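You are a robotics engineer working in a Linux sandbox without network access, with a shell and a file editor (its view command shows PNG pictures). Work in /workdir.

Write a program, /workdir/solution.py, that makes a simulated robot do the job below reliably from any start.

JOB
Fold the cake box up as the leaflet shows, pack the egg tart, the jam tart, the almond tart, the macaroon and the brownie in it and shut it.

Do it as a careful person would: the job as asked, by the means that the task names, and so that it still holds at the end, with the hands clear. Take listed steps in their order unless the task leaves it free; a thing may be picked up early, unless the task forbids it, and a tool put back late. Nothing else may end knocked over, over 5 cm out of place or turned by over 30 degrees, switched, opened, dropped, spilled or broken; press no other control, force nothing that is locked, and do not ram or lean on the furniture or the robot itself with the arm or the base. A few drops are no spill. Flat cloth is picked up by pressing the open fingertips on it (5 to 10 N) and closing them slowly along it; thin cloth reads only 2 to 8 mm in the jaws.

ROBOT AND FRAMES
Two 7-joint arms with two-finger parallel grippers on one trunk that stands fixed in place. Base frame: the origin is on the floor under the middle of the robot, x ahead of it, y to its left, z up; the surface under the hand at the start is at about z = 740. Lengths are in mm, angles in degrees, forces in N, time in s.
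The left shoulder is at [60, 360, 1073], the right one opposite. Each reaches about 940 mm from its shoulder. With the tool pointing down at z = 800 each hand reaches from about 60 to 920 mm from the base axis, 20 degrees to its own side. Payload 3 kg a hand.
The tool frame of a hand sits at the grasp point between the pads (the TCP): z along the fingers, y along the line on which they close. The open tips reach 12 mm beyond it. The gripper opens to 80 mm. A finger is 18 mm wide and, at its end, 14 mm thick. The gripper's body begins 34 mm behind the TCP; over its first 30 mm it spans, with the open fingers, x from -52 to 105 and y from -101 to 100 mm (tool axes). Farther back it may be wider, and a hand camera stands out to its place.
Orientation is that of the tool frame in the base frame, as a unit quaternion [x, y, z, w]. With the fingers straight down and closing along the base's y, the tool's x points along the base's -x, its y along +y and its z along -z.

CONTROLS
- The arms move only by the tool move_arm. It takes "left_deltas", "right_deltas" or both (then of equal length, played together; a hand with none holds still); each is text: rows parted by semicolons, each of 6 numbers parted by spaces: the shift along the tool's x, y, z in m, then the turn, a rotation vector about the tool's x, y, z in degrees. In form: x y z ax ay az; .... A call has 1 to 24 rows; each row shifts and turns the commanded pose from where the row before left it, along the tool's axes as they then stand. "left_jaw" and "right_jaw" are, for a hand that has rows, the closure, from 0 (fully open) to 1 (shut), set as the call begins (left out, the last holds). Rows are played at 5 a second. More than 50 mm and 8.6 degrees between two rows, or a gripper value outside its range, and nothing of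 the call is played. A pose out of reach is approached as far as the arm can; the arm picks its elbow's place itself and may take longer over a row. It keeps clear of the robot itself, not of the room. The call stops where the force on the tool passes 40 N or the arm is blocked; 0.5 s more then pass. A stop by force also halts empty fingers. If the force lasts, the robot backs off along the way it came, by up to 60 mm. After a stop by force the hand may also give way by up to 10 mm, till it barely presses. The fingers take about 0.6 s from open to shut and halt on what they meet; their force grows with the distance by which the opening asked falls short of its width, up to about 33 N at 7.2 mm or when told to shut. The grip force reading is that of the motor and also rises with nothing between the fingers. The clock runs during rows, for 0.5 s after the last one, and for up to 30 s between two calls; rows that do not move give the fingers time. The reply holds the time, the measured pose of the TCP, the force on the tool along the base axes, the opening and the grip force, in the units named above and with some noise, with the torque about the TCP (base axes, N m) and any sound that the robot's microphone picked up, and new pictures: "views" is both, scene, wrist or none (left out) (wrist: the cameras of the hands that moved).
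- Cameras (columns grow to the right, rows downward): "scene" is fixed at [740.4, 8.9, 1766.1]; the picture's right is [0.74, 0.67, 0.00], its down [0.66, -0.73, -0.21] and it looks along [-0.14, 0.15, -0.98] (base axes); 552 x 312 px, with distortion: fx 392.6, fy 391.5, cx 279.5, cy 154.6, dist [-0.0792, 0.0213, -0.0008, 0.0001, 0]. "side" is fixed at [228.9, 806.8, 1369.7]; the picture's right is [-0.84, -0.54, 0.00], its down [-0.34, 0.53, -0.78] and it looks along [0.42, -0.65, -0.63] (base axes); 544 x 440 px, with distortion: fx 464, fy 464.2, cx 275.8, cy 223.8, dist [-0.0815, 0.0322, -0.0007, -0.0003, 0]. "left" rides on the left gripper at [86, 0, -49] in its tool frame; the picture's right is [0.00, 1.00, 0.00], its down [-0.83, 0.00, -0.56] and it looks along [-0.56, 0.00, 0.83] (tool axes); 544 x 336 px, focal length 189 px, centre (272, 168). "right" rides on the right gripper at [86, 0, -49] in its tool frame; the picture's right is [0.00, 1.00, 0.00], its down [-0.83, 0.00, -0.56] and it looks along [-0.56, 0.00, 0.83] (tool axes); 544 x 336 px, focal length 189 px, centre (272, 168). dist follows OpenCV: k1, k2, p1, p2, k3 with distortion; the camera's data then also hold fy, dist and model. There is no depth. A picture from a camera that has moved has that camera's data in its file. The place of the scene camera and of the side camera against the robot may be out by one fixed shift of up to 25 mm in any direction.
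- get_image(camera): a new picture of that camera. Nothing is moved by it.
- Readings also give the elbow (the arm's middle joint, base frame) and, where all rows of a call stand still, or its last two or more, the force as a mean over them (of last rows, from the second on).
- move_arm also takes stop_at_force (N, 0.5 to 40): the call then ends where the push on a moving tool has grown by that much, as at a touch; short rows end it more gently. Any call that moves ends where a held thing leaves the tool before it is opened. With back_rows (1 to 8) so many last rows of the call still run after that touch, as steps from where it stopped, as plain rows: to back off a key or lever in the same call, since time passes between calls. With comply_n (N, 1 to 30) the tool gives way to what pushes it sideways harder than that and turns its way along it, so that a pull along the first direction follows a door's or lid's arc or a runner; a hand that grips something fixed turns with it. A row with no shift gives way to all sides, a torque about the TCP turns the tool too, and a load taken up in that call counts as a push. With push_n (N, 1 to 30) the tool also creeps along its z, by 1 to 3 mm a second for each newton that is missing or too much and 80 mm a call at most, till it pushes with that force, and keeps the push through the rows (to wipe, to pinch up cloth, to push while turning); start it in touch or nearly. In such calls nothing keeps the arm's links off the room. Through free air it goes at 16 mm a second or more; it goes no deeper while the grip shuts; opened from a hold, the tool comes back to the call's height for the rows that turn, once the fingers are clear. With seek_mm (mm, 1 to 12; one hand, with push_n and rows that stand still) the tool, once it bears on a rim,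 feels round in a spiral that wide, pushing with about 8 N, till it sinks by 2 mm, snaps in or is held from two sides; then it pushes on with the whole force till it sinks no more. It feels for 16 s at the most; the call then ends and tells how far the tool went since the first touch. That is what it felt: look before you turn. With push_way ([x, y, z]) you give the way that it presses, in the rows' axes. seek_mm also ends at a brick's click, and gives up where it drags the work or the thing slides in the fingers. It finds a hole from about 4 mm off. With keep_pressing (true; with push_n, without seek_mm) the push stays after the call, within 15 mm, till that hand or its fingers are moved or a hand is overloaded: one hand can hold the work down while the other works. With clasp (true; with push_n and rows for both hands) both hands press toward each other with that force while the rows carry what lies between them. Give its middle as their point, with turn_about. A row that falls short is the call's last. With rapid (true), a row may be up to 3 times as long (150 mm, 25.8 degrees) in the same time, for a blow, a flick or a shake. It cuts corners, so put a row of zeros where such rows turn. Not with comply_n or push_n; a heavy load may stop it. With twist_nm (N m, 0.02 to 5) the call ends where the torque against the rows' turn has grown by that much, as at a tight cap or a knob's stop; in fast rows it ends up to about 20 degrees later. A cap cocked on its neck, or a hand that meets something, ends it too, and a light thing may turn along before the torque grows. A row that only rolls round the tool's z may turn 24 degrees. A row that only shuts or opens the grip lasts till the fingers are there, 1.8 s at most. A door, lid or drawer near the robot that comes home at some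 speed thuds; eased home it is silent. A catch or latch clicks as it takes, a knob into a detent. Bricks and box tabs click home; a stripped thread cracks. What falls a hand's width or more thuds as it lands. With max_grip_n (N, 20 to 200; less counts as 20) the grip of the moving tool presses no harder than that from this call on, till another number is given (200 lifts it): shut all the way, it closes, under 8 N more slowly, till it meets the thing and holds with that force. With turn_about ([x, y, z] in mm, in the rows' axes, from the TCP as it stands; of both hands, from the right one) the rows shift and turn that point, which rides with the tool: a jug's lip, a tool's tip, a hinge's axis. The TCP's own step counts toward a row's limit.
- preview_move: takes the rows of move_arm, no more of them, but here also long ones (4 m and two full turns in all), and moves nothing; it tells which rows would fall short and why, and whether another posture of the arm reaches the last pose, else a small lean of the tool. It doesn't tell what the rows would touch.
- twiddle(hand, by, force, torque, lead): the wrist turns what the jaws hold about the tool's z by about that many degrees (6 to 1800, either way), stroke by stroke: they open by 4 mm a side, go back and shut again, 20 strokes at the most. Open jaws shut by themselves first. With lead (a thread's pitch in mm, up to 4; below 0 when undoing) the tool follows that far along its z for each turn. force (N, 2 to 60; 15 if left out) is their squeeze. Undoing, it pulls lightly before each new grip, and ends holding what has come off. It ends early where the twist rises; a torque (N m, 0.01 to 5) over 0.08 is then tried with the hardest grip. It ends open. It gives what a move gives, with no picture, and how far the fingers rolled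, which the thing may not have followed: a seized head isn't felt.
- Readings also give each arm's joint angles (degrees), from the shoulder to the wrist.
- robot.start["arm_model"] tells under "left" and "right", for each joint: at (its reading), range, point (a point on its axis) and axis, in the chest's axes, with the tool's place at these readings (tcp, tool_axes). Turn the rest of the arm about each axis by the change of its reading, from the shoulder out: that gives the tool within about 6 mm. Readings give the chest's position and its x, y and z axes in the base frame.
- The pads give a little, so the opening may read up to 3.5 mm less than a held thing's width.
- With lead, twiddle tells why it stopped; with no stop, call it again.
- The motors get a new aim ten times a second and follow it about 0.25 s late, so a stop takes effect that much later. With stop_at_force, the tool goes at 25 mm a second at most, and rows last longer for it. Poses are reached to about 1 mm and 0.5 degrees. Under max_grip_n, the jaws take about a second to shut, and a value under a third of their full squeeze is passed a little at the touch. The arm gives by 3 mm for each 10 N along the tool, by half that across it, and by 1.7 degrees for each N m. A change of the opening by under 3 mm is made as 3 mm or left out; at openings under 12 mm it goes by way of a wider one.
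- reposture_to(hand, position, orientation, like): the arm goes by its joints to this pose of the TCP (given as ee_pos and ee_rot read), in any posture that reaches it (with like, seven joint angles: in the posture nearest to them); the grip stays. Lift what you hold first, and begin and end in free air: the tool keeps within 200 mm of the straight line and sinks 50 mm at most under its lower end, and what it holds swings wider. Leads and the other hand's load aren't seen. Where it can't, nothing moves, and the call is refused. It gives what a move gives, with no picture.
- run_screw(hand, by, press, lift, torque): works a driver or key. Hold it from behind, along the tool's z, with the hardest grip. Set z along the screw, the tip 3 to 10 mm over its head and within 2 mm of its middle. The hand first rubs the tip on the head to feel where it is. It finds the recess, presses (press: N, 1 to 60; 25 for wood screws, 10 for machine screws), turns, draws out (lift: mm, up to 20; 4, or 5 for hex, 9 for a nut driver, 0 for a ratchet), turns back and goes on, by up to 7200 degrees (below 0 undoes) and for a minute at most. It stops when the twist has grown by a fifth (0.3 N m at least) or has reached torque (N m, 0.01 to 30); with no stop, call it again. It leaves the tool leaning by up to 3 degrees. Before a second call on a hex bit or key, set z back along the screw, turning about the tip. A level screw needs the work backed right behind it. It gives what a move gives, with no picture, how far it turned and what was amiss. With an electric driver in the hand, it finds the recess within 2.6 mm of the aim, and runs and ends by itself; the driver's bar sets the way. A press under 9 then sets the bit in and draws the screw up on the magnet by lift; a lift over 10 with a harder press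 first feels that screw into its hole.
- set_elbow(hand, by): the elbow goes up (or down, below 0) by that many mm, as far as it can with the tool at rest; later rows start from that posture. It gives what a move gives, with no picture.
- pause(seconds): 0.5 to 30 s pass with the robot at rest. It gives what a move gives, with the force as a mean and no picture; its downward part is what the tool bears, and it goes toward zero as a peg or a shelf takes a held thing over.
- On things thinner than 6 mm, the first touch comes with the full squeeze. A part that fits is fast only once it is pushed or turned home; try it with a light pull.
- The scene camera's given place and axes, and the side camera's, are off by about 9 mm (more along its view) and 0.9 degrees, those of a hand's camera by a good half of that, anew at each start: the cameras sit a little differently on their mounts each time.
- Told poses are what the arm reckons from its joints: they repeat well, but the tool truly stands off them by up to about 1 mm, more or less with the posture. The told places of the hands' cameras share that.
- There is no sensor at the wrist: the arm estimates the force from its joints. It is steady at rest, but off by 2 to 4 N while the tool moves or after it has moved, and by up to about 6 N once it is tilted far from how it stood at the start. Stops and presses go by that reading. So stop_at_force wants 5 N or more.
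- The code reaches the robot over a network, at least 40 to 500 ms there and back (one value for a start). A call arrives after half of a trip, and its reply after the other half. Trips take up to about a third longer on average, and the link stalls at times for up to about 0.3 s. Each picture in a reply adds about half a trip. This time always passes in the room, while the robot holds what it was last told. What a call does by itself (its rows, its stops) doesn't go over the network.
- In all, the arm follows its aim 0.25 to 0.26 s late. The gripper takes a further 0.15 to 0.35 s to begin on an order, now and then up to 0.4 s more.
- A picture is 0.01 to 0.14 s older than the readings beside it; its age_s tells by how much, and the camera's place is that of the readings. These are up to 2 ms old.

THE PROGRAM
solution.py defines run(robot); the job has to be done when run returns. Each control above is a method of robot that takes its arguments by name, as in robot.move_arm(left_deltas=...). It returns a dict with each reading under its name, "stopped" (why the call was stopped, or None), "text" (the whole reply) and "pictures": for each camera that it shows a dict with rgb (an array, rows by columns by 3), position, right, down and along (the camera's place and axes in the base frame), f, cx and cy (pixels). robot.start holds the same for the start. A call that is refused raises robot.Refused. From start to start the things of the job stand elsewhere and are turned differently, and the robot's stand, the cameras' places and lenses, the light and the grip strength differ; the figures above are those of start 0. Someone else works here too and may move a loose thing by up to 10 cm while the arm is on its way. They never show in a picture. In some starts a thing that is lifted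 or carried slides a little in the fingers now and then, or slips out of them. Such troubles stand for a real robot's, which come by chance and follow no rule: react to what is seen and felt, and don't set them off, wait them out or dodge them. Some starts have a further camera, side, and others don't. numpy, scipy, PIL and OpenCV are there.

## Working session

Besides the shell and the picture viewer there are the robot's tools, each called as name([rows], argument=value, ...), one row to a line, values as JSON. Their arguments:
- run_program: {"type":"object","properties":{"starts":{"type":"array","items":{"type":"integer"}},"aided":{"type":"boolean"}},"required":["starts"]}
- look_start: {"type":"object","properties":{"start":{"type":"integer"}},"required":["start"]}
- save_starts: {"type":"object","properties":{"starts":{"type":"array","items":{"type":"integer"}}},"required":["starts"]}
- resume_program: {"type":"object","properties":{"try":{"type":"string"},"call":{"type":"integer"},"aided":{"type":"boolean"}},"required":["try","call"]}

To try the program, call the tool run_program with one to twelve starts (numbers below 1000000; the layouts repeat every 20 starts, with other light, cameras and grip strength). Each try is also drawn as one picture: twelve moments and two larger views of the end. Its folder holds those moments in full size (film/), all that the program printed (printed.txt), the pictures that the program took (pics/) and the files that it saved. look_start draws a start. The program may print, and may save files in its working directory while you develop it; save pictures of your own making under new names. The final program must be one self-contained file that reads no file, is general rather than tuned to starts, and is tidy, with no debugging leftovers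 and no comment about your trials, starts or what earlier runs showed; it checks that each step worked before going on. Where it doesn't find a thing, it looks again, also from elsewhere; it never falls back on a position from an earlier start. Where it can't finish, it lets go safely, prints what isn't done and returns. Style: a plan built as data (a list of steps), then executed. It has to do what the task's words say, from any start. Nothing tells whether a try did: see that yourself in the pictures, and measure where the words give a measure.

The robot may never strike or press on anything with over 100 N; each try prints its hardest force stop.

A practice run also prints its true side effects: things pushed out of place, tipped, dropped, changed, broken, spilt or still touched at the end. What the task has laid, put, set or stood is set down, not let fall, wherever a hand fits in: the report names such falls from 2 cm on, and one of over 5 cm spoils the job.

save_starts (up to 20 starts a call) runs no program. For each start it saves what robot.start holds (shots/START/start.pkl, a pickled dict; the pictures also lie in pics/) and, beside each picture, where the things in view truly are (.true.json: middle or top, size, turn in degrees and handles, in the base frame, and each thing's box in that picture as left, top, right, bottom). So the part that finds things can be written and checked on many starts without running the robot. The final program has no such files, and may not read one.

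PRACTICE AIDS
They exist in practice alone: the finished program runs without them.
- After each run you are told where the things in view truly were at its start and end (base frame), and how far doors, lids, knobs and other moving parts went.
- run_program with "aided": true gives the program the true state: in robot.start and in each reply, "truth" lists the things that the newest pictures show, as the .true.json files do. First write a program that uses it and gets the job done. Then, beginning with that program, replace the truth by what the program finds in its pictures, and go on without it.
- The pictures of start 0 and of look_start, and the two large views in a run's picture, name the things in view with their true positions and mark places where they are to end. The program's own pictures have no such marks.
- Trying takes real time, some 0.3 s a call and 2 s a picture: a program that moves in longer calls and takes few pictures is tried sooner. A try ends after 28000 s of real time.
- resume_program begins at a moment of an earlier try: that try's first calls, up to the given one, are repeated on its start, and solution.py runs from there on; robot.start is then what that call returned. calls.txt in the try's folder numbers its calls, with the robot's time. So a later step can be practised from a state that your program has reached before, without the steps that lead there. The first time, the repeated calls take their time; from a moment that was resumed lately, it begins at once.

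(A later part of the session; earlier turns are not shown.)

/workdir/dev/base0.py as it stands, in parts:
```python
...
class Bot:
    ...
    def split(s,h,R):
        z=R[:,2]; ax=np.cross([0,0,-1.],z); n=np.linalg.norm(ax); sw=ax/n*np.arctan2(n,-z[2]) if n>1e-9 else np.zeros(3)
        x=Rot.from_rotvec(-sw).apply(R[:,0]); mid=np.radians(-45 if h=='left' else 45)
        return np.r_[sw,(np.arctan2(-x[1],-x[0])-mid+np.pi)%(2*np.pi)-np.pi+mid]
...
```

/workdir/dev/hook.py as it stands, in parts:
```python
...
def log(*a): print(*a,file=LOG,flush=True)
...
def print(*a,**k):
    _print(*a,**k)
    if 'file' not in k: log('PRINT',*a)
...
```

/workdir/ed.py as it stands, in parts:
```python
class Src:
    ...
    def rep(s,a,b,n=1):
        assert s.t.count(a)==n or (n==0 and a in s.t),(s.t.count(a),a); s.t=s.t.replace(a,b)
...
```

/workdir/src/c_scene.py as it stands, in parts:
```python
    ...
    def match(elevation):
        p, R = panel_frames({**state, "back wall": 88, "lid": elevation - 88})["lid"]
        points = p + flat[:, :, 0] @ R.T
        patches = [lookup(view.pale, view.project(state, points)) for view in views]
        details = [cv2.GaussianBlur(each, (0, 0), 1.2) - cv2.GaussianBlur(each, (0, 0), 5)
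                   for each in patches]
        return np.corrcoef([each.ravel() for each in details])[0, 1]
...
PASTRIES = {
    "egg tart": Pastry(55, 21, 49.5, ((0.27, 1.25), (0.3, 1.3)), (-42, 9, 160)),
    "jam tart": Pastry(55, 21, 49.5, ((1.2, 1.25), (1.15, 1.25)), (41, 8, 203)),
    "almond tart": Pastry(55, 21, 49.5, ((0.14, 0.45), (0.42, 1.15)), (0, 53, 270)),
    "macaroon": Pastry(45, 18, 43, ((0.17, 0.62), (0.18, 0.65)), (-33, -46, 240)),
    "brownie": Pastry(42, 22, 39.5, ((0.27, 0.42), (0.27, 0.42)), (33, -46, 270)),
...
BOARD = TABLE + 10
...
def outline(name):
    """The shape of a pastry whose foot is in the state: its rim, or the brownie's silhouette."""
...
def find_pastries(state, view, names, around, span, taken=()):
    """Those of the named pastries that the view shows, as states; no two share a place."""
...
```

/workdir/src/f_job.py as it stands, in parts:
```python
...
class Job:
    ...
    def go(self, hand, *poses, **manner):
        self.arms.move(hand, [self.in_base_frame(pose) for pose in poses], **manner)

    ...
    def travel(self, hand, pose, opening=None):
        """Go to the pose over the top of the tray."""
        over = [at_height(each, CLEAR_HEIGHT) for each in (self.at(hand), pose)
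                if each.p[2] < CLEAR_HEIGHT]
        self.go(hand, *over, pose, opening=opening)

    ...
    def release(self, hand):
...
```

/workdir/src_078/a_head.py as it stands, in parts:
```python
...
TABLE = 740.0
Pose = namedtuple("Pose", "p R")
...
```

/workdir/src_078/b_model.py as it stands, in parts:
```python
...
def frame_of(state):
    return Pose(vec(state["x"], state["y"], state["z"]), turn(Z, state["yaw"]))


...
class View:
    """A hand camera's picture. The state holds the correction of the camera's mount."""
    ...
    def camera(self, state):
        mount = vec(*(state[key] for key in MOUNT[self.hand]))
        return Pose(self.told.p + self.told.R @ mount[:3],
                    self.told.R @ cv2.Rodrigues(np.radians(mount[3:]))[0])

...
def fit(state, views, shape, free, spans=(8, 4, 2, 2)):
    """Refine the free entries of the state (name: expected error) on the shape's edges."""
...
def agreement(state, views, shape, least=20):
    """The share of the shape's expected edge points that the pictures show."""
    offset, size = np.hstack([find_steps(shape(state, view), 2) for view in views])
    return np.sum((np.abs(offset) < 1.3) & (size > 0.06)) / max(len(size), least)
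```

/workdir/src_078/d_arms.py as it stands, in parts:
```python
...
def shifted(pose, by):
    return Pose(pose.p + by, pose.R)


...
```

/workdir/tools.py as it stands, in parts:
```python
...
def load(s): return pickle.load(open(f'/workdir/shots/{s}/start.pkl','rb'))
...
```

run_program(starts=[110,118,12,27,35,103], aided=true)

```text
start 110: the program ran to its end; ended at 334 s after 227 calls; force stops 4, the hardest at 73 N; side effects: none; picture: runs/080_start110/film.png
truly, at the start (base frame, mm): cake box middle [660.0, 58.0, 741.0], turned 0.0 degrees; egg tart middle [615.0, -188.0, 761.0], turned -90.0 degrees; cake box inside top [660.0, 60.0, 743.0], turned 0.0 degrees; jam tart middle [615.0, -272.0, 761.0], turned -86.0 degrees; almond tart middle [700.0, -188.0, 761.0], turned -82.0 degrees; macaroon middle [700.0, -272.0, 762.0], turned -78.0 degrees; brownie middle [785.0, -230.0, 761.0], turned -74.0 degrees; cake box left side middle [550.0, 59.0, 741.0], turned to 0.0 degrees (shut 90.0, open 0.0); cake box left back ear middle [551.0, 175.0, 741.0], turned to 0.0 degrees (shut 90.0, open 0.0); cake box back wall middle [661.0, 174.0, 741.0], turned to -0.0 degrees (shut 90.0, open 0.0); cake box left front ear middle [549.0, -58.0, 741.0], turned to -0.0 degrees (shut 90.0, open 0.0); cake box left lid wing middle [561.0, 289.0, 741.0], turned to 0.0 degrees (shut 90.0, open 0.0); cake box front wall middle [659.0, -57.0, 741.0], turned to -0.0 degrees (shut 90.0, open 0.0); cake box lid middle [662.0, 285.0, 741.0], turned to 0.0 degrees (shut 90.0, open 0.0); cake box right side middle [771.0, 58.0, 741.0], turned to 0.0 degrees (shut 90.0, open 0.0); cake box right back ear middle [772.0, 173.0, 741.0], turned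 to 0.0 degrees (shut 90.0, open 0.0)
truly, at the end (base frame, mm): cake box middle [660.0, 58.0, 741.0], turned 0.0 degrees; egg tart middle [539.0, -390.0, 749.0], turned -38.0 degrees; cake box inside top [660.0, 60.0, 743.0], turned 0.0 degrees; jam tart middle [636.0, -239.0, 761.0], turned -91.0 degrees; almond tart middle [700.0, -190.0, 761.0], turned -171.0 degrees; macaroon middle [701.0, -272.0, 762.0], turned -76.0 degrees; brownie middle [787.0, -230.0, 761.0], turned -73.0 degrees; cake box lid middle [662.0, 285.0, 741.0], turned to 0.0 degrees (shut 90.0, open 0.0); brown pastry board middle [700.0, -230.0, 745.0], turned -90.0 degrees; cake box inner wall middle [659.0, -112.0, 741.0], turned to 0.0 degrees (shut 90.0, open 0.0); cake box wall top middle [659.0, -85.0, 741.0], turned to -0.0 degrees (shut 90.0, open 0.0); cake box lid flap middle [663.0, 391.0, 741.0], turned to 0.0 degrees (shut 90.0, open 0.0); cake box left lid wing middle [561.0, 289.0, 741.0], turned to 0.0 degrees (shut 90.0, open 0.0); cake box right lid wing middle [763.0, 287.0, 741.0], turned to 0.0 degrees (shut 90.0, open 0.0); cake box front wall middle [659.0, -57.0, 741.0], turned to -0.0 degrees (shut 90.0, open 0.0); cake box back wall middle [661.0, 174.0, 741.0], turned to -0.0 degrees (shut 90.0, open 0.0)
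truly, parts that move: cake box left side turns from 90 (shut) to 0 (open) degrees: 0 at the start, 0 to 0 on the way, 0 at the end; cake box left back ear turns from 90 (shut) to 0 (open) degrees: 0 at the start, 0 to 0 on the way, 0 at the end; cake box back wall turns from 90 (shut) to 0 (open) degrees: -0 at the start, -0 to -0 on the way, -0 at the end; cake box left front ear turns from 90 (shut) to 0 (open) degrees: -0 at the start, -0 to -0 on the way, -0 at the end; cake box left lid wing turns from 90 (shut) to 0 (open) degrees: 0 at the start, 0 to 0 on the way, 0 at the end; cake box front wall turns from 90 (shut) to 0 (open) degrees: -0 at the start, -0 to -0 on the way, -0 at the end; cake box lid turns from 90 (shut) to 0 (open) degrees: 0 at the start, 0 to 0 on the way, 0 at the end; cake box right side turns from 90 (shut) to 0 (open) degrees: 0 at the start, 0 to 0 on the way, 0 at the end
T egg tart the right arm stopped: stopped in row 6 (right hand): the force on the tool passed its limit at 43 N (the readings are from after the stop); the commanded pose is now the measured one
T jam tart the right arm stopped: stopped in row 7 (right hand): the force on the tool passed its limit at 44 N (the readings are from after the stop); the commanded pose is now the measured one
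T macaroon the right arm stopped: stopped in row 7 (right hand): the force on the tool passed its limit at 48 N (the readings are from after the stop); the commanded pose is now the measured one
T brownie the right arm stopped: stopped in row 7 (right hand): the force on the tool passed its limit at 73 N (the readings are from after the stop); the commanded pose is now the measured one
done, calls 227

start 118: the program ran to its end; ended at 345 s after 264 calls; force stops 0; side effects: none; picture: runs/080_start118/film.png
truly, at the start (base frame, mm): cake box middle [716.0, 162.0, 741.0], turned 7.0 degrees; egg tart middle [751.0, -206.0, 761.0], turned 94.0 degrees; cake box inside top [715.0, 163.0, 743.0], turned 7.0 degrees; jam tart middle [745.0, -123.0, 761.0], turned 98.0 degrees; almond tart middle [666.0, -213.0, 761.0], turned 102.0 degrees; macaroon middle [660.0, -129.0, 762.0], turned 106.0 degrees; brownie middle [578.0, -178.0, 761.0], turned 110.0 degrees; cake box left side middle [606.0, 149.0, 741.0], turned to 0.0 degrees (shut 90.0, open 0.0); red napkin middle [668.0, -527.0, 768.0], its own corners [[647.0, -497.0, 741.0], [666.0, -651.0, 741.0], [764.0, -463.0, 767.0], [682.0, -378.0, 749.0]], 21% lying open; cake box left front ear middle [619.0, 32.0, 741.0], turned to -0.0 degrees (shut 90.0, open 0.0); cake box left back ear middle [593.0, 263.0, 741.0], turned to 0.0 degrees (shut 90.0, open 0.0); brown pastry board middle [663.0, -171.0, 745.0], turned 94.0 degrees; cake box front wall middle [729.0, 47.0, 741.0], turned to -0.0 degrees (shut 90.0, open 0.0); blue saucer middle [820.0, -350.0, 758.0], turned -90.0 degrees; cake box wall top middle [732.0, 19.0, 741.0], turned to -0.0 degrees (shut 90.0, open 0.0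); cake box back wall middle [702.0, 277.0, 741.0], turned to -0.0 degrees (shut 90.0, open 0.0)
truly, at the end (base frame, mm): cake box middle [716.0, 162.0, 741.0], turned 7.0 degrees; egg tart middle [751.0, -204.0, 761.0], turned 173.0 degrees; cake box inside top [715.0, 163.0, 743.0], turned 7.0 degrees; jam tart middle [745.0, -119.0, 761.0], turned 68.0 degrees; almond tart middle [665.0, -211.0, 761.0], turned -26.0 degrees; macaroon middle [660.0, -127.0, 762.0], turned 6.0 degrees; brownie middle [576.0, -175.0, 761.0], turned -70.0 degrees; brown pastry board middle [663.0, -171.0, 745.0], turned 94.0 degrees; cake box lid middle [690.0, 386.0, 741.0], turned to 0.0 degrees (shut 90.0, open 0.0); cake box right lid wing middle [789.0, 401.0, 741.0], turned to 0.0 degrees (shut 90.0, open 0.0); cake box lid flap middle [677.0, 492.0, 741.0], turned to 0.0 degrees (shut 90.0, open 0.0); cake box left lid wing middle [589.0, 378.0, 741.0], turned to 0.0 degrees (shut 90.0, open 0.0); cake box back wall middle [702.0, 277.0, 741.0], turned to -0.0 degrees (shut 90.0, open 0.0); cake box left front ear middle [619.0, 32.0, 741.0], turned to -0.0 degrees (shut 90.0, open 0.0); cake box right back ear middle [812.0, 289.0, 741.0], turned to 0.0 degrees (shut 90.0, open 0.0); cake box left back ear middle [593.0, 263.0, 741.0], turned to 0.0 degrees (shut 90.0, open 0.0)
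truly, parts that move: cake box left side turns from 90 (shut) to 0 (open) degrees: 0 at the start, 0 to 0 on the way, 0 at the end; cake box left front ear turns from 90 (shut) to 0 (open) degrees: -0 at the start, -0 to -0 on the way, -0 at the end; cake box left back ear turns from 90 (shut) to 0 (open) degrees: 0 at the start, 0 to 0 on the way, 0 at the end; cake box front wall turns from 90 (shut) to 0 (open) degrees: -0 at the start, -0 to -0 on the way, -0 at the end; cake box wall top turns from 90 (shut) to 0 (open) degrees: -0 at the start, -0 to -0 on the way, -0 at the end; cake box back wall turns from 90 (shut) to 0 (open) degrees: -0 at the start, -0 to -0 on the way, -0 at the end; cake box inner wall turns from 90 (shut) to 0 (open) degrees: 0 at the start, 0 to 0 on the way, 0 at the end; cake box right front ear turns from 90 (shut) to 0 (open) degrees: -0 at the start, -0 to -0 on the way, -0 at the end
done, calls 264

start 12: the program ran to its end; ended at 277 s after 196 calls; force stops 4, the hardest at 40 N; side effects: sweet macaroon was dropped, not set down; macaroon was let fall 11 cm into its place; picture: runs/080_start12/film.png
truly, at the start (base frame, mm): cake box middle [612.0, 265.0, 741.0], turned 15.0 degrees; egg tart middle [584.0, -98.0, 761.0], turned 92.0 degrees; cake box inside top [611.0, 267.0, 743.0], turned 15.0 degrees; jam tart middle [581.0, -14.0, 761.0], turned 96.0 degrees; almond tart middle [500.0, -102.0, 761.0], turned 100.0 degrees; macaroon middle [496.0, -18.0, 762.0], turned 104.0 degrees; brownie middle [413.0, -63.0, 761.0], turned 108.0 degrees; blue saucer middle [670.0, -250.0, 758.0], turned -90.0 degrees; glass holder middle [790.0, -247.0, 775.0], turned -90.0 degrees; brown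 pastry board middle [498.0, -60.0, 745.0], turned 92.0 degrees; white serving board middle [765.0, -250.0, 745.0], turned -90.0 degrees; cake box left side middle [505.0, 237.0, 741.0], turned to 0.0 degrees (shut 90.0, open 0.0); cake box left back ear middle [475.0, 348.0, 741.0], turned to 0.0 degrees (shut 90.0, open 0.0); tall coffee glass middle [885.0, -270.0, 806.0], turned -90.0 degrees; cake box left front ear middle [535.0, 123.0, 741.0], turned to -0.0 degrees (shut 90.0, open 0.0); cake box inner wall middle [655.0, 101.0, 741.0], turned to 0.0 degrees (shut 90.0, open 0.0)
truly, at the end (base frame, mm): cake box middle [612.0, 265.0, 741.0], turned 15.0 degrees; egg tart middle [586.0, -101.0, 761.0], turned 165.0 degrees; cake box inside top [611.0, 267.0, 743.0], turned 15.0 degrees; jam tart middle [394.0, -221.0, 751.0], turned 74.0 degrees; almond tart middle [501.0, -102.0, 761.0], turned 107.0 degrees; macaroon middle [432.0, -156.0, 757.0], turned -24.0 degrees; brownie middle [414.0, -63.0, 761.0], turned 109.0 degrees; cake box lid middle [553.0, 484.0, 741.0], turned to 0.0 degrees (shut 90.0, open 0.0); cake box inner wall middle [655.0, 101.0, 741.0], turned to 0.0 degrees (shut 90.0, open 0.0); cake box wall top middle [649.0, 127.0, 741.0], turned to -0.0 degrees (shut 90.0, open 0.0); cake box lid flap middle [526.0, 586.0, 741.0], turned to 0.0 degrees (shut 90.0, open 0.0); cake box left lid wing middle [455.0, 461.0, 741.0], turned to 0.0 degrees (shut 90.0, open 0.0); cake box right lid wing middle [650.0, 513.0, 741.0], turned to 0.0 degrees (shut 90.0, open 0.0); cake box front wall middle [641.0, 153.0, 741.0], turned to -0.0 degrees (shut 90.0, open 0.0); cake box back wall middle [582.0, 377.0, 741.0], turned to -0.0 degrees (shut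 90.0, open 0.0); cake box right front ear middle [749.0, 180.0, 741.0], turned to -0.0 degrees (shut 90.0, open 0.0)
truly, parts that move: cake box left side turns from 90 (shut) to 0 (open) degrees: 0 at the start, 0 to 0 on the way, 0 at the end; cake box left back ear turns from 90 (shut) to 0 (open) degrees: 0 at the start, 0 to 0 on the way, 0 at the end; cake box left front ear turns from 90 (shut) to 0 (open) degrees: -0 at the start, -0 to -0 on the way, -0 at the end; cake box inner wall turns from 90 (shut) to 0 (open) degrees: 0 at the start, 0 to 0 on the way, 0 at the end; cake box wall top turns from 90 (shut) to 0 (open) degrees: -0 at the start, -0 to -0 on the way, -0 at the end; cake box front wall turns from 90 (shut) to 0 (open) degrees: -0 at the start, -0 to -0 on the way, -0 at the end; cake box right front ear turns from 90 (shut) to 0 (open) degrees: -0 at the start, -0 to -0 on the way, -0 at the end; cake box right side turns from 90 (shut) to 0 (open) degrees: 0 at the start, 0 to 0 on the way, 0 at the end
T almond tart the right arm stopped: stopped in row 7 (right hand): the force on the tool passed its limit at 40 N (the readings are from after the stop); the commanded pose is now the measured one
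T macaroon the right arm stopped: stopped in row 7 (right hand): the force on the tool passed its limit at 40 N (the readings are from after the stop); the commanded pose is now the measured one
T brownie the right arm stopped: stopped in row 7 (right hand): the force on the tool passed its limit at 40 N (the readings are from after the stop); the commanded pose is now the measured one
done, calls 196

start 27: the program ran to its end; ended at 366 s after 275 calls; force stops 0; side effects: none; picture: runs/080_start27/film.png
truly, at the start (base frame, mm): cake box middle [730.0, 172.0, 741.0], turned -18.0 degrees; egg tart middle [613.0, -78.0, 761.0], turned -94.0 degrees; cake box inside top [731.0, 173.0, 743.0], turned -18.0 degrees; jam tart middle [607.0, -161.0, 761.0], turned -90.0 degrees; almond tart middle [698.0, -84.0, 761.0], turned -86.0 degrees; macaroon middle [692.0, -167.0, 762.0], turned -82.0 degrees; brownie middle [780.0, -132.0, 761.0], turned -78.0 degrees; cake box left side middle [625.0, 205.0, 741.0], turned to 0.0 degrees (shut 90.0, open 0.0); brown pastry board middle [695.0, -125.0, 745.0], turned -94.0 degrees; cake box left front ear middle [589.0, 93.0, 741.0], turned to -0.0 degrees (shut 90.0, open 0.0); cake box left back ear middle [660.0, 315.0, 741.0], turned to 0.0 degrees (shut 90.0, open 0.0); cake box front wall middle [695.0, 61.0, 741.0], turned to -0.0 degrees (shut 90.0, open 0.0); blue saucer middle [820.0, -350.0, 758.0], turned -90.0 degrees; cake box back wall middle [765.0, 282.0, 741.0], turned to -0.0 degrees (shut 90.0, open 0.0); cake box wall top middle [687.0, 35.0, 741.0], turned to -0.0 degrees (shut 90.0, open 0.0); cake box inner wall middle [679.0, 10.0, 741.0], turned to 0.0 degrees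 (shut 90.0, open 0.0)
truly, at the end (base frame, mm): cake box middle [730.0, 172.0, 741.0], turned -18.0 degrees; egg tart middle [613.0, -79.0, 761.0], turned 27.0 degrees; cake box inside top [731.0, 173.0, 743.0], turned -18.0 degrees; jam tart middle [607.0, -163.0, 761.0], turned -100.0 degrees; almond tart middle [700.0, -84.0, 761.0], turned -176.0 degrees; macaroon middle [692.0, -168.0, 762.0], turned -123.0 degrees; brownie middle [788.0, -126.0, 761.0], turned 110.0 degrees; brown pastry board middle [695.0, -125.0, 745.0], turned -94.0 degrees; cake box lid middle [799.0, 387.0, 741.0], turned to 0.0 degrees (shut 90.0, open 0.0); cake box right front ear middle [800.0, 26.0, 741.0], turned to -0.0 degrees (shut 90.0, open 0.0); cake box inner wall middle [679.0, 10.0, 741.0], turned to 0.0 degrees (shut 90.0, open 0.0); cake box lid flap middle [831.0, 488.0, 741.0], turned to 0.0 degrees (shut 90.0, open 0.0); cake box left lid wing middle [704.0, 421.0, 741.0], turned to 0.0 degrees (shut 90.0, open 0.0); cake box right lid wing middle [896.0, 360.0, 741.0], turned to 0.0 degrees (shut 90.0, open 0.0); cake box back wall middle [765.0, 282.0, 741.0], turned to -0.0 degrees (shut 90.0, open 0.0); cake box wall top middle [687.0, 35.0, 741.0], turned to -0.0 degrees (shut 90.0, open 0.0)
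truly, parts that move: cake box left side turns from 90 (shut) to 0 (open) degrees: 0 at the start, 0 to 0 on the way, 0 at the end; cake box left front ear turns from 90 (shut) to 0 (open) degrees: -0 at the start, -0 to -0 on the way, -0 at the end; cake box left back ear turns from 90 (shut) to 0 (open) degrees: 0 at the start, 0 to 0 on the way, 0 at the end; cake box front wall turns from 90 (shut) to 0 (open) degrees: -0 at the start, -0 to -0 on the way, -0 at the end; cake box back wall turns from 90 (shut) to 0 (open) degrees: -0 at the start, -0 to -0 on the way, -0 at the end; cake box wall top turns from 90 (shut) to 0 (open) degrees: -0 at the start, -0 to -0 on the way, -0 at the end; cake box inner wall turns from 90 (shut) to 0 (open) degrees: 0 at the start, 0 to 0 on the way, 0 at the end; cake box right front ear turns from 90 (shut) to 0 (open) degrees: -0 at the start, -0 to -0 on the way, -0 at the end
done, calls 275

start 35: the program ran to its end; ended at 351 s after 267 calls; force stops 0; side effects: none; picture: runs/080_start35/film.png
truly, at the start (base frame, mm): cake box middle [637.0, 223.0, 741.0], turned -2.0 degrees; egg tart middle [548.0, -30.0, 761.0], turned -91.0 degrees; cake box inside top [637.0, 224.0, 743.0], turned -2.0 degrees; jam tart middle [547.0, -114.0, 761.0], turned -87.0 degrees; almond tart middle [633.0, -32.0, 761.0], turned -83.0 degrees; macaroon middle [632.0, -116.0, 762.0], turned -79.0 degrees; brownie middle [718.0, -75.0, 761.0], turned -75.0 degrees; cake box left side middle [527.0, 227.0, 741.0], turned to 0.0 degrees (shut 90.0, open 0.0); cake box back wall middle [642.0, 338.0, 741.0], turned to -0.0 degrees (shut 90.0, open 0.0); cake box front wall middle [632.0, 107.0, 741.0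], turned to -0.0 degrees (shut 90.0, open 0.0); cake box left back ear middle [532.0, 343.0, 741.0], turned to 0.0 degrees (shut 90.0, open 0.0); cake box left front ear middle [522.0, 110.0, 741.0], turned to -0.0 degrees (shut 90.0, open 0.0); cake box right side middle [748.0, 218.0, 741.0], turned to 0.0 degrees (shut 90.0, open 0.0); cake box wall top middle [631.0, 80.0, 741.0], turned to -0.0 degrees (shut 90.0, open 0.0); cake box inner wall middle [630.0, 53.0, 741.0], turned to 0.0 degrees (shut 90.0, open 0.0); cake box right back ear middle [753.0, 333.0, 741.0], turned to 0.0 degrees (shut 90.0, open 0.0)
truly, at the end (base frame, mm): cake box middle [637.0, 223.0, 741.0], turned -2.0 degrees; egg tart middle [549.0, -31.0, 761.0], turned -1.0 degrees; cake box inside top [637.0, 224.0, 743.0], turned -2.0 degrees; jam tart middle [547.0, -114.0, 761.0], turned -106.0 degrees; almond tart middle [633.0, -31.0, 761.0], turned -103.0 degrees; macaroon middle [632.0, -117.0, 762.0], turned -159.0 degrees; brownie middle [719.0, -76.0, 761.0], turned 110.0 degrees; brown pastry board middle [633.0, -74.0, 745.0], turned -91.0 degrees; cake box lid middle [647.0, 449.0, 741.0], turned to 0.0 degrees (shut 90.0, open 0.0); cake box inner wall middle [630.0, 53.0, 741.0], turned to 0.0 degrees (shut 90.0, open 0.0); cake box left lid wing middle [546.0, 456.0, 741.0], turned to 0.0 degrees (shut 90.0, open 0.0); cake box right lid wing middle [748.0, 448.0, 741.0], turned to 0.0 degrees (shut 90.0, open 0.0); cake box right front ear middle [743.0, 101.0, 741.0], turned to -0.0 degrees (shut 90.0, open 0.0); cake box lid flap middle [651.0, 555.0, 741.0], turned to 0.0 degrees (shut 90.0, open 0.0); cake box wall top middle [631.0, 80.0, 741.0], turned to -0.0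 degrees (shut 90.0, open 0.0); cake box back wall middle [642.0, 338.0, 741.0], turned to -0.0 degrees (shut 90.0, open 0.0)
truly, parts that move: cake box left side turns from 90 (shut) to 0 (open) degrees: 0 at the start, 0 to 0 on the way, 0 at the end; cake box back wall turns from 90 (shut) to 0 (open) degrees: -0 at the start, -0 to -0 on the way, -0 at the end; cake box front wall turns from 90 (shut) to 0 (open) degrees: -0 at the start, -0 to -0 on the way, -0 at the end; cake box left back ear turns from 90 (shut) to 0 (open) degrees: 0 at the start, 0 to 0 on the way, 0 at the end; cake box left front ear turns from 90 (shut) to 0 (open) degrees: -0 at the start, -0 to -0 on the way, -0 at the end; cake box right side turns from 90 (shut) to 0 (open) degrees: 0 at the start, 0 to 0 on the way, 0 at the end; cake box wall top turns from 90 (shut) to 0 (open) degrees: -0 at the start, -0 to -0 on the way, -0 at the end; cake box inner wall turns from 90 (shut) to 0 (open) degrees: 0 at the start, 0 to 0 on the way, 0 at the end
done, calls 267

start 103: the program ran to its end; ended at 360 s after 270 calls; force stops 0; side effects: none; picture: runs/080_start103/film.png
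truly, at the start (base frame, mm): cake box middle [626.0, 154.0, 741.0], turned 6.0 degrees; egg tart middle [515.0, -88.0, 761.0], turned -90.0 degrees; cake box inside top [626.0, 156.0, 743.0], turned 6.0 degrees; jam tart middle [515.0, -172.0, 761.0], turned -86.0 degrees; almond tart middle [600.0, -88.0, 761.0], turned -82.0 degrees; macaroon middle [600.0, -172.0, 762.0], turned -78.0 degrees; brownie middle [685.0, -130.0, 761.0], turned -74.0 degrees; brown pastry board middle [600.0, -130.0, 745.0], turned -90.0 degrees; blue saucer middle [720.0, -350.0, 758.0], turned -90.0 degrees; cake box left back ear middle [504.0, 257.0, 741.0], turned to 0.0 degrees (shut 90.0, open 0.0); cake box back wall middle [614.0, 269.0, 741.0], turned to -0.0 degrees (shut 90.0, open 0.0); cake box inner wall middle [644.0, -15.0, 741.0], turned to 0.0 degrees (shut 90.0, open 0.0); cake box left side middle [516.0, 142.0, 741.0], turned to 0.0 degrees (shut 90.0, open 0.0); glass holder middle [840.0, -347.0, 775.0], turned -90.0 degrees; cake box wall top middle [641.0, 12.0, 741.0], turned to -0.0 degrees (shut 90.0, open 0.0); white serving board middle [815.0, -350.0, 745.0], turned -90.0 degrees
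truly, at the end (base frame, mm): cake box middle [626.0, 154.0, 741.0], turned 6.0 degrees; egg tart middle [516.0, -87.0, 761.0], turned -7.0 degrees; cake box inside top [626.0, 156.0, 743.0], turned 6.0 degrees; jam tart middle [515.0, -172.0, 761.0], turned -115.0 degrees; almond tart middle [601.0, -87.0, 761.0], turned 99.0 degrees; macaroon middle [600.0, -172.0, 762.0], turned -179.0 degrees; brownie middle [686.0, -131.0, 761.0], turned 110.0 degrees; brown pastry board middle [600.0, -130.0, 745.0], turned -90.0 degrees; cake box inner wall middle [644.0, -15.0, 741.0], turned to 0.0 degrees (shut 90.0, open 0.0); cake box lid middle [602.0, 379.0, 741.0], turned to 0.0 degrees (shut 90.0, open 0.0); cake box wall top middle [641.0, 12.0, 741.0], turned to -0.0 degrees (shut 90.0, open 0.0); cake box right lid wing middle [702.0, 393.0, 741.0], turned to 0.0 degrees (shut 90.0, open 0.0); cake box lid flap middle [591.0, 484.0, 741.0], turned to 0.0 degrees (shut 90.0, open 0.0); cake box front wall middle [638.0, 39.0, 741.0], turned to -0.0 degrees (shut 90.0, open 0.0); cake box left lid wing middle [502.0, 372.0, 741.0], turned to 0.0 degrees (shut 90.0, open 0.0); cake box back wall middle [614.0, 269.0, 741.0], turned to -0.0 degrees (shut 90.0, open 0.0)
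truly, parts that move: cake box left back ear turns from 90 (shut) to 0 (open) degrees: 0 at the start, 0 to 0 on the way, 0 at the end; cake box back wall turns from 90 (shut) to 0 (open) degrees: -0 at the start, -0 to -0 on the way, -0 at the end; cake box inner wall turns from 90 (shut) to 0 (open) degrees: 0 at the start, 0 to 0 on the way, 0 at the end; cake box left side turns from 90 (shut) to 0 (open) degrees: 0 at the start, 0 to 0 on the way, 0 at the end; cake box wall top turns from 90 (shut) to 0 (open) degrees: -0 at the start, -0 to -0 on the way, -0 at the end; cake box front wall turns from 90 (shut) to 0 (open) degrees: -0 at the start, -0 to -0 on the way, -0 at the end; cake box left front ear turns from 90 (shut) to 0 (open) degrees: -0 at the start, -0 to -0 on the way, -0 at the end; cake box right front ear turns from 90 (shut) to 0 (open) degrees: -0 at the start, -0 to -0 on the way, -0 at the end
done, calls 270
```

```bash
cd /workdir && for r in 110 12; do echo == $r; grep -n "FREE\|STOP\|PRINT" runs/080_start$r/log.txt | grep -v "held thing" | sed 's/ q\[[^]]*\]//; s/  */ /g' | cut -c1-170; done; python3 - <<'E'
import re,glob,numpy as np
for d in sorted(glob.glob('/workdir/runs/080_*')):
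    out=[]
    L=open(d+'/log.txt').read().split('\n')
    for i,l in enumerate(L):
        m=re.match(r'SPOT (\D+?) \[(.*?)\] tru \[(.*?)\]',l)
        if m and 'hover' in L[i-1]:
            e=np.array(m[2].split(),float); t=np.array(m[3].split(','),float)
            out.append(f"{m[1][:3]}{'T' if t[2]<756 else 'B'}{'T' if e[2]<745 else 'B'}:{np.linalg.norm(e[:2]-t[:2]):.1f}")
        elif l.startswith('SPOT') and 'None tru' in l: out.append(l[5:8]+':None')
    print(d[-8:],' '.join(out))
E
```

```text
== 110
20:FREE [ 541.4 -388. 740. ] 200
83: 65 t100 r put:1783<EXPERIMENT:1793 n6 p[ -43.4 -249.1 40.5] F[-0.9 -0.2 0.6] o49/1 STOP stopped in row 6 (right hand): the force on the tool passed its limit at 43 N 
84:PRINT T egg tart the right arm stopped: stopped in row 6 (right hand): the force on the tool passed its limit at 43 N (the readings are from after the stop); the comma
121: 93 t141 r put:1783<EXPERIMENT:1790 n7 p[-117.5 -448.7 32.8] F[ 0.2 -1.5 2.6] o48/2 STOP stopped in row 7 (right hand): the force on the tool passed its limit at 44 N
122:PRINT T jam tart the right arm stopped: stopped in row 7 (right hand): the force on the tool passed its limit at 44 N (the readings are from after the stop); the comm
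251: 193 t279 r put:1783<EXPERIMENT:1790 n7 p[-117.5 -447.3 30.7] F[ 1.3 -1.7 0.5] o43/1 STOP stopped in row 7 (right hand): the force on the tool passed its limit at 48 
252:PRINT T macaroon the right arm stopped: stopped in row 7 (right hand): the force on the tool passed its limit at 48 N (the readings are from after the stop); the comm
290: 222 t324 r put:1783<EXPERIMENT:1790 n7 p[-118.8 -447.1 30.8] F[ 1. -0.9 1.5] o39/3 STOP stopped in row 7 (right hand): the force on the tool passed its limit at 73 N
291:PRINT T brownie the right arm stopped: stopped in row 7 (right hand): the force on the tool passed its limit at 73 N (the readings are from after the stop); the comma
297:PRINT done, calls 227
== 12
19:FREE [ 392.6 -219.5 740. ] 200
181: 139 t192 r put:1783<EXPERIMENT:1790 n7 p[-341.4 -409.3 30.2] F[ 1. -0.7 4.6] o50/1 STOP stopped in row 7 (right hand): the force on the tool passed its limit at 40 N
182:PRINT T almond tart the right arm stopped: stopped in row 7 (right hand): the force on the tool passed its limit at 40 N (the readings are from after the stop); the c
219: 167 t232 r put:1783<EXPERIMENT:1790 n7 p[-341.9 -408.4 33.2] F[2.2 0.9 1.4] o43/2 STOP stopped in row 7 (right hand): the force on the tool passed its limit at 40 N 
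220:PRINT T macaroon the right arm stopped: stopped in row 7 (right hand): the force on the tool passed its limit at 40 N (the readings are from after the stop); the comm
221: 168 t232 r travel:836<release:937<let_go:913 n13 p[-342. -408.3 33.3] F[1. 1. 1.8] o43/1 STOP stopped in row 1 (right hand): the force on the tool passed its limit a
253: 191 t265 r put:1783<EXPERIMENT:1790 n7 p[-342.1 -408.1 32.7] F[ 0.7 -0.4 2.7] o40/2 STOP stopped in row 7 (right hand): the force on the tool passed its limit at 40 
254:PRINT T brownie the right arm stopped: stopped in row 7 (right hand): the force on the tool passed its limit at 40 N (the readings are from after the stop); the comma
260:PRINT done, calls 196
start103 eggBB:1.6 eggBB:1.4 eggBB:1.5 eggTT:2.2 eggTT:2.2 eggTT:1.3 jamBB:1.5 jamBB:1.5 jamBB:0.2 jamTT:1.0 jamTT:2.2 jam:None almBB:1.6 almBB:1.6 almBB:1.8 almTT:3.5 almTT:1.9 almTT:1.8 macBB:1.6 macBB:1.3 macBB:0.5 macTT:1.5 macTT:1.2 macTT:0.4 broBB:1.5 broBB:1.0 broBB:1.6 broTT:1.4 broTT:1.7 broTT:1.8
start110 eggBB:1.8 eggBB:1.2 eggBB:2.4 eggTT:1.6 eggTT:1.1 eggTT:1.7 jamBB:2.3 jamBB:1.2 jamBB:2.5 almBB:2.2 almBB:0.7 almBB:0.9 alm:None alm:None alm:None alm:None macBB:2.1 macBB:1.5 macBB:1.1 broBB:2.5 broBB:1.8 broBB:1.7
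start118 eggBB:2.7 eggBB:2.3 eggBB:2.9 eggTT:3.2 eggTT:1.8 eggTT:3.4 jamBB:3.7 jamBB:2.1 jamBB:4.8 jamTT:3.4 jamTT:1.9 jamTT:3.7 almBB:3.4 almBB:1.9 almBB:2.5 almTT:3.5 almTT:1.7 almTT:1.7 macBB:3.3 macBB:2.3 macBB:2.7 macTT:3.6 macTT:2.1 macTT:2.8 broBB:4.5 broBB:1.7 broBB:0.8 broTT:4.0 broTT:1.7 broTT:1.5
_start12 eggBB:4.1 eggBB:2.9 eggBB:3.8 eggTT:3.4 eggTT:2.3 eggTT:3.6 jamBB:3.7 jamBB:2.5 jamBB:3.4 jamTT:3.0 jamTT:2.7 jamTT:3.4 almBB:3.1 almBB:2.2 almBB:1.6 macBB:3.4 macBB:2.8 macBB:3.7 broBB:3.9 broBB:2.0 broBB:1.8
_start27 eggBB:0.9 eggBB:0.9 eggBB:1.1 eggTT:1.7 eggTT:1.0 eggTT:1.3 jamBB:2.0 jamBB:1.2 jamBB:1.8 jamTT:2.0 jamTT:1.3 jamTT:1.9 almBB:0.9 almBB:0.7 almBB:0.7 almTT:1.6 almTT:0.9 almTT:1.6 macBB:1.9 macBB:1.2 macBB:1.6 macTT:2.2 macTT:1.4 macTT:1.7 broBB:3.2 broBB:4.2 broBB:4.1 broBB:0.4 broTT:1.9 broTT:1.3 broTT:1.1 broTT:1.0
_start35 eggBB:1.2 eggBB:1.6 eggBB:1.3 eggTT:0.4 eggTT:1.2 eggTT:0.1 jamBB:1.2 jamBB:1.3 jamBB:1.7 jamTT:0.9 jamTT:1.1 jamTT:0.2 almBB:1.7 almBB:1.0 almBB:1.6 almBB:1.4 almTT:0.8 almTT:0.9 almTT:1.3 macBB:0.6 macBB:0.8 macBB:1.7 macTT:1.4 macTT:1.3 macTT:1.5 broBB:0.7 broBB:0.8 broBB:0.7 broTT:0.7 broTT:1.1 broTT:1.4
```

View /workdir/runs/080_start110/film.png

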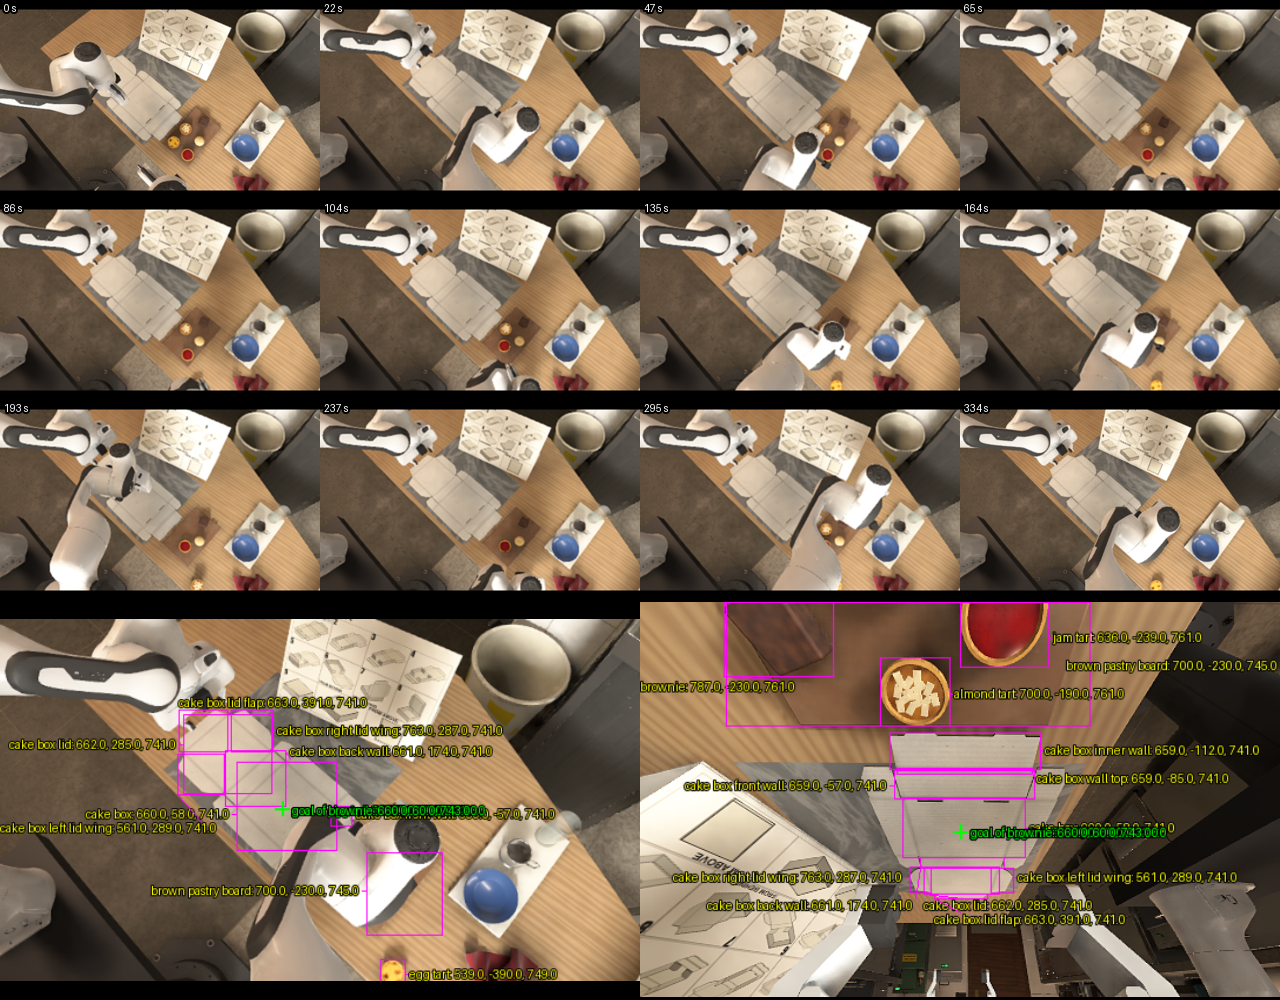

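```bash
cd /workdir && grep -n -B8 -A6 "jam tart None" runs/080_start103/log.txt | sed 's/ q\[[^]]*\]//; s/  */ /g' | cut -c1-150; cat > tmp/lv.py <<'E'
import pickle,glob,numpy as np
exec(''.join(open(f).read() for f in sorted(glob.glob('/workdir/src/[a-g]_*.py'))))
for d in sorted(glob.glob('/workdir/runs/080_*')):
    E=[];M=[]
    for name,vs,around,span,box,c,yaw in pickle.load(open(d+'/rec.pkl','rb')):
        if len(vs)<2: continue
        views=[View(h,p,Pose(*t),o) for h,p,t,o in vs]
        seen=find_pastries(box,views[0],[name],around,span).get(name)
        if not seen: print('none',name,c,around); continue
        foot,shape=frame_of(seen).p,outline(name)
        sight=foot+PASTRIES[name].height*Z-views[0].camera(seen).p
        lv=(BOARD,TABLE) if c[2]>756 else (TABLE,BOARD)
        o=[{**seen,**dict(zip('xyz',foot+sight*(l-foot[2])/sight[2]))} for l in lv]
        for p in o: fit(p,views,shape,{'x':5,'y':5,'yaw':5},(3,3,2))
        a=[agreement(p,views,shape) for p in o]; M.append((a[0]-a[1],a[0],name[:3],lv[0]))
        two=frame_of(o[0]).p[:2]-c[:2]
        fit(o[0],views[:1],shape,{'x':5,'y':5,'yaw':5},(3,2)); one=frame_of(o[0]).p[:2]-c[:2]
        E.append((np.linalg.norm(two),np.linalg.norm(one)))
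    E=np.array(E); print(d[-8:],'two/one mean',E.mean(0).round(1),'max',E.max(0).round(1),'least margins',[(round(m,2),round(a,2),n,l) for m,a,n,l in sorted(M)[:3]])
E
python3 tmp/lv.py
```

```text
128- 100 t145 pic right hover:1487<EXPERIMENT:1792
129- 101 t147 r hover:1488<EXPERIMENT:1792 n4 p[-229.9 -417.8 64.1] F[-0.2 -0.2 -0.6] o67/0 
130- 102 t147 pic right hover:1489<EXPERIMENT:1792
131-SPOT jam tart [ 442.6 -287.5 740. -0. ] tru [441.0, -286.0, 751.0] -105.0 0
132- 103 t150 r hover:1485<pick:1494<EXPERIMENT:1793 n10 p[-258.9 -354.2 86.8] F[ 1. -2.5 -2.1] o67/0 
133- 104 t150 pic right hover:1487<pick:1494<EXPERIMENT:1793
134- 105 t151 r hover:1488<pick:1494<EXPERIMENT:1793 n4 p[-230. -418.4 64.6] F[-0.8 -1.1 0.7] o67/0 
135- 106 t151 pic right hover:1489<pick:1494<EXPERIMENT:1793
136:SPOT jam tart None tru [441.0, -286.0, 751.0] -105.0 0
137- 107 t153 r travel:836<find_again:1448<pick:1494 n4 p[-230.5 -417.7 122.4] F[ 0.7 1.4 -2.3] o67/0 
138- 108 t153 pic right find_again:1449<pick:1494<EXPERIMENT:1793
139-SPOT jam tart [ 441.1 -285.8 740. 0. ] tru [441.0, -286.0, 751.0] -105.0 0
140- 109 t156 r pick:1503<EXPERIMENT:1793 n10 p[-230.3 -417.6 22.2] F[ 0.8 -0.9 0.1] o67/0 
141- 110 t157 r pick:1504<EXPERIMENT:1793 n4 p[-230.2 -417.7 22.1] F[ 1.3 -0.1 0. ] o43/11 STOP stopped in row 2 (right hand): the held thing left the
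142- 111 t158 r pick:1504<EXPERIMENT:1793 n4 p[-230.1 -417.6 22.2] F[ 1.3 -0.2 0. ] o50/1 
none jam tart [441.0, -286.0, 751.0] [ 440.83581458 -286.14330342  740.        ]
start103 two/one mean [1.5 1.8] max [3.4 3.4] least margins [(np.float64(0.08), np.float64(0.74), 'egg', 750.0), (np.float64(0.18), np.float64(0.78), 'egg', 750.0), (np.float64(0.19), np.float64(0.78), 'egg', 750.0)]
none almond tart [543.0, -388.0, 770.0] [ 547.695237   -399.52222961  750.        ]
none almond tart [543.0, -388.0, 770.0] [ 547.695237   -399.52222961  750.        ]
none almond tart [543.0, -388.0, 770.0] [ 547.695237   -399.52222961  750.        ]
none almond tart [543.0, -388.0, 770.0] [ 545.00171815 -386.63275323  750.        ]
start110 two/one mean [1.7 1.8] max [2.5 2.5] least margins [(np.float64(0.22), np.float64(0.71), 'egg', 750.0), (np.float64(0.24), np.float64(0.76), 'alm', 750.0), (np.float64(0.28), np.float64(0.76), 'egg', 750.0)]
start118 two/one mean [2.7 2.8] max [4.8 4.8] least margins [(np.float64(0.15), np.float64(0.74), 'egg', 750.0), (np.float64(0.39), np.float64(0.79), 'jam', 750.0), (np.float64(0.39), np.float64(0.81), 'egg', 750.0)]
_start12 two/one mean [3.  3.2] max [4.1 4.5] least margins [(np.float64(0.12), np.float64(0.53), 'jam', 750.0), (np.float64(0.14), np.float64(0.74), 'egg', 750.0), (np.float64(0.18), np.float64(0.57), 'jam', 740.0)]
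_start27 two/one mean [1.6 1.8] max [4.2 4.4] least margins [(np.float64(0.1), np.float64(0.61), 'bro', 750.0), (np.float64(0.17), np.float64(0.86), 'egg', 750.0), (np.float64(0.18), np.float64(0.57), 'bro', 750.0)]
_start35 two/one mean [1.1 1.1] max [1.8 2.3] least margins [(np.float64(0.14), np.float64(0.81), 'egg', 750.0), (np.float64(0.21), np.float64(0.74), 'egg', 750.0), (np.float64(0.26), np.float64(0.67), 'jam', 740.0)]
```

```bash
cd /workdir && python3 - <<'E'
from ed import Src
with Src('f') as s:
    s.rep('''        return max(options, key=lambda pastry: agreement(pastry, views, shape))
''','''        scores = [agreement(pastry, views, shape) for pastry in options]
        return options[-1] if scores[-1] > scores[0] + 0.07 else options[0]
''')
    s.rep('''            place, self.taken_from = self.taken_from, None
            self.travel(hand, shifted(place, 30 * Z))
            self.go(hand, place, step=9)
            self.release(hand)
''','''            self.travel(hand, shifted(self.taken_from, 30 * Z))
            self.go(hand, self.taken_from, step=5, touch=8)
            self.taken_from = None
            self.release(hand)
''')
E
sed -n '/    def let_go/,/------ looking/p' src/f_job.py; sed -n '/    def inspect_tray/,/------ the pastries/p' src/f_job.py
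```

```text
    def let_go(self):
        """Put down what is held and take both hands clear."""
        for hand in ("right", "left"):
            for move in (self.release, self.park, self.unjam):
                with suppress(Trouble, self.arms.robot.Refused):
                    move(hand)

    def unjam(self, hand):
        """With a joint at its end the hand rises only bit by bit; up there it has room to turn."""
        if not self.arms.fell_short[hand]:
            return
        for _ in range(40):
            if self.at(hand).p[2] > 170:
                self.arms.reposture(hand)
                return self.park(hand)
            try:
                self.go(hand, at_height(self.at(hand), 190), step=45)
            except Trouble:
                if not self.arms.fell_short[hand]:
                    raise

    def release(self, hand):
        if hand in self.pinching:
            with suppress(Trouble):
                self.heave(hand, 0)
        if hand in self.pinching:
            self.unpinch(hand)
        elif hand == "right" and self.taken_from:
            self.travel(hand, shifted(self.taken_from, 30 * Z))
            self.go(hand, self.taken_from, step=5, touch=8)
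            self.taken_from = None
            self.release(hand)
        elif self.at(hand).p[2] < CLEAR_HEIGHT:
            opening = self.arms.opening(hand)
            self.go(hand, self.at(hand), opening=min(opening + 20, 80) if opening > 10 else None)
            self.go(hand, drawn_back(self.at(hand), 70), step=12)

    # ------------------------------------------------------------ looking
    def inspect_tray(self):
        self.park("left")
        self.release("right")
        self.park("right")
        self.look(-20)
        self.park("left")

    # ------------------------------------------------------------ the pastries
```

```bash
cd /workdir && sed -i 's/self.go(hand, self.taken_from, step=5, touch=8)/self.go(hand, self.taken_from, step=5, touch=12)/' src/f_job.py && awk 'length>100{print FILENAME": "FNR}' src/*.py; ./build; python3 mock2.py 0 1 4 5 7 8 11 14 16 18 2>&1 | grep -v "repo " | cut -c1-170
```

```text
layout 0 edge 391 pmax -35.0 462 calls 925 s
    fold the right lid win | l drive_over:1073 flip[48.  4.]; l drive_over:1075 flip[51.  4.]; l drive_over:1078 flip[ 59. -15.]
layout 1 edge 441 pmax -26.0 463 calls 926 s
    fold the right lid win | l drive_over:1073 flip[47.  5.]; l drive_over:1078 flip[ 64. -10.]
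layout 4 edge 441 pmax -125.0 462 calls 930 s
    fold up the right side | r fold_right_side:1175 flip[ 48. -11.]; r fold_right_side:1178 flip[48. -1.]; r unpinch:905 flip[48. -1.]; r unpinch:906 flip[47.  4.]
    fold the right lid win | l drive_over:1073 flip[52.  2.]; l drive_over:1078 flip[68. -6.]
layout 5 edge 441 pmax 12.0 462 calls 926 s
    fold the right lid win | l drive_over:1073 flip[48. -2.]; l drive_over:1075 flip[47.  5.]; l drive_over:1078 flip[ 57. -13.]
layout 7 edge 494 pmax -78.0 462 calls 927 s
    fold the right lid win | l drive_over:1073 flip[52.  2.]; l drive_over:1078 flip[68. -6.]
layout 8 edge 391 pmax -185.0 461 calls 929 s
    fold the right lid win | l drive_over:1073 flip[51.  4.]; l drive_over:1075 flip[52.  5.]; l drive_over:1078 flip[ 62. -16.]
layout 11 edge 494 pmax 12.0 460 calls 923 s
    fold the right lid win | l drive_over:1073 flip[47. -5.]; l drive_over:1078 flip[56. -5.]
layout 14 edge 391 pmax -170.0 462 calls 931 s
    find the blank, the ta | l picture:948 lim1j7
    fold up the left side | r fold_left_side:1148 flip[-48.  -1.]; r bear_down:862 flip[-50.   1.]
    fold up the right side | r slide:901 flip[48.  1.]; r fold_right_side:1175 flip[ 48. -22.]; r fold_right_side:1178 flip[ 46. -11.]; r unpinch:905 flip[ 46. -11.]
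    slide the blank back o | r pinch:871 flip[59.  4.]; r pinch:873 flip[59.  4.]; r heave:885 flip[60.  4.]
    fold the right lid win | l drive_over:1073 flip[51.  4.]; l drive_over:1075 flip[52.  5.]; l drive_over:1078 flip[ 62. -16.]
layout 16 edge 441 pmax -138.0 463 calls 930 s
    fold the right lid win | l drive_over:1073 flip[52.  2.]; l drive_over:1078 flip[68. -6.]
layout 18 edge 494 pmax -123.0 462 calls 926 s
    fold the right lid win | l drive_over:1073 flip[52.  2.]; l drive_over:1078 flip[68. -6.]
```

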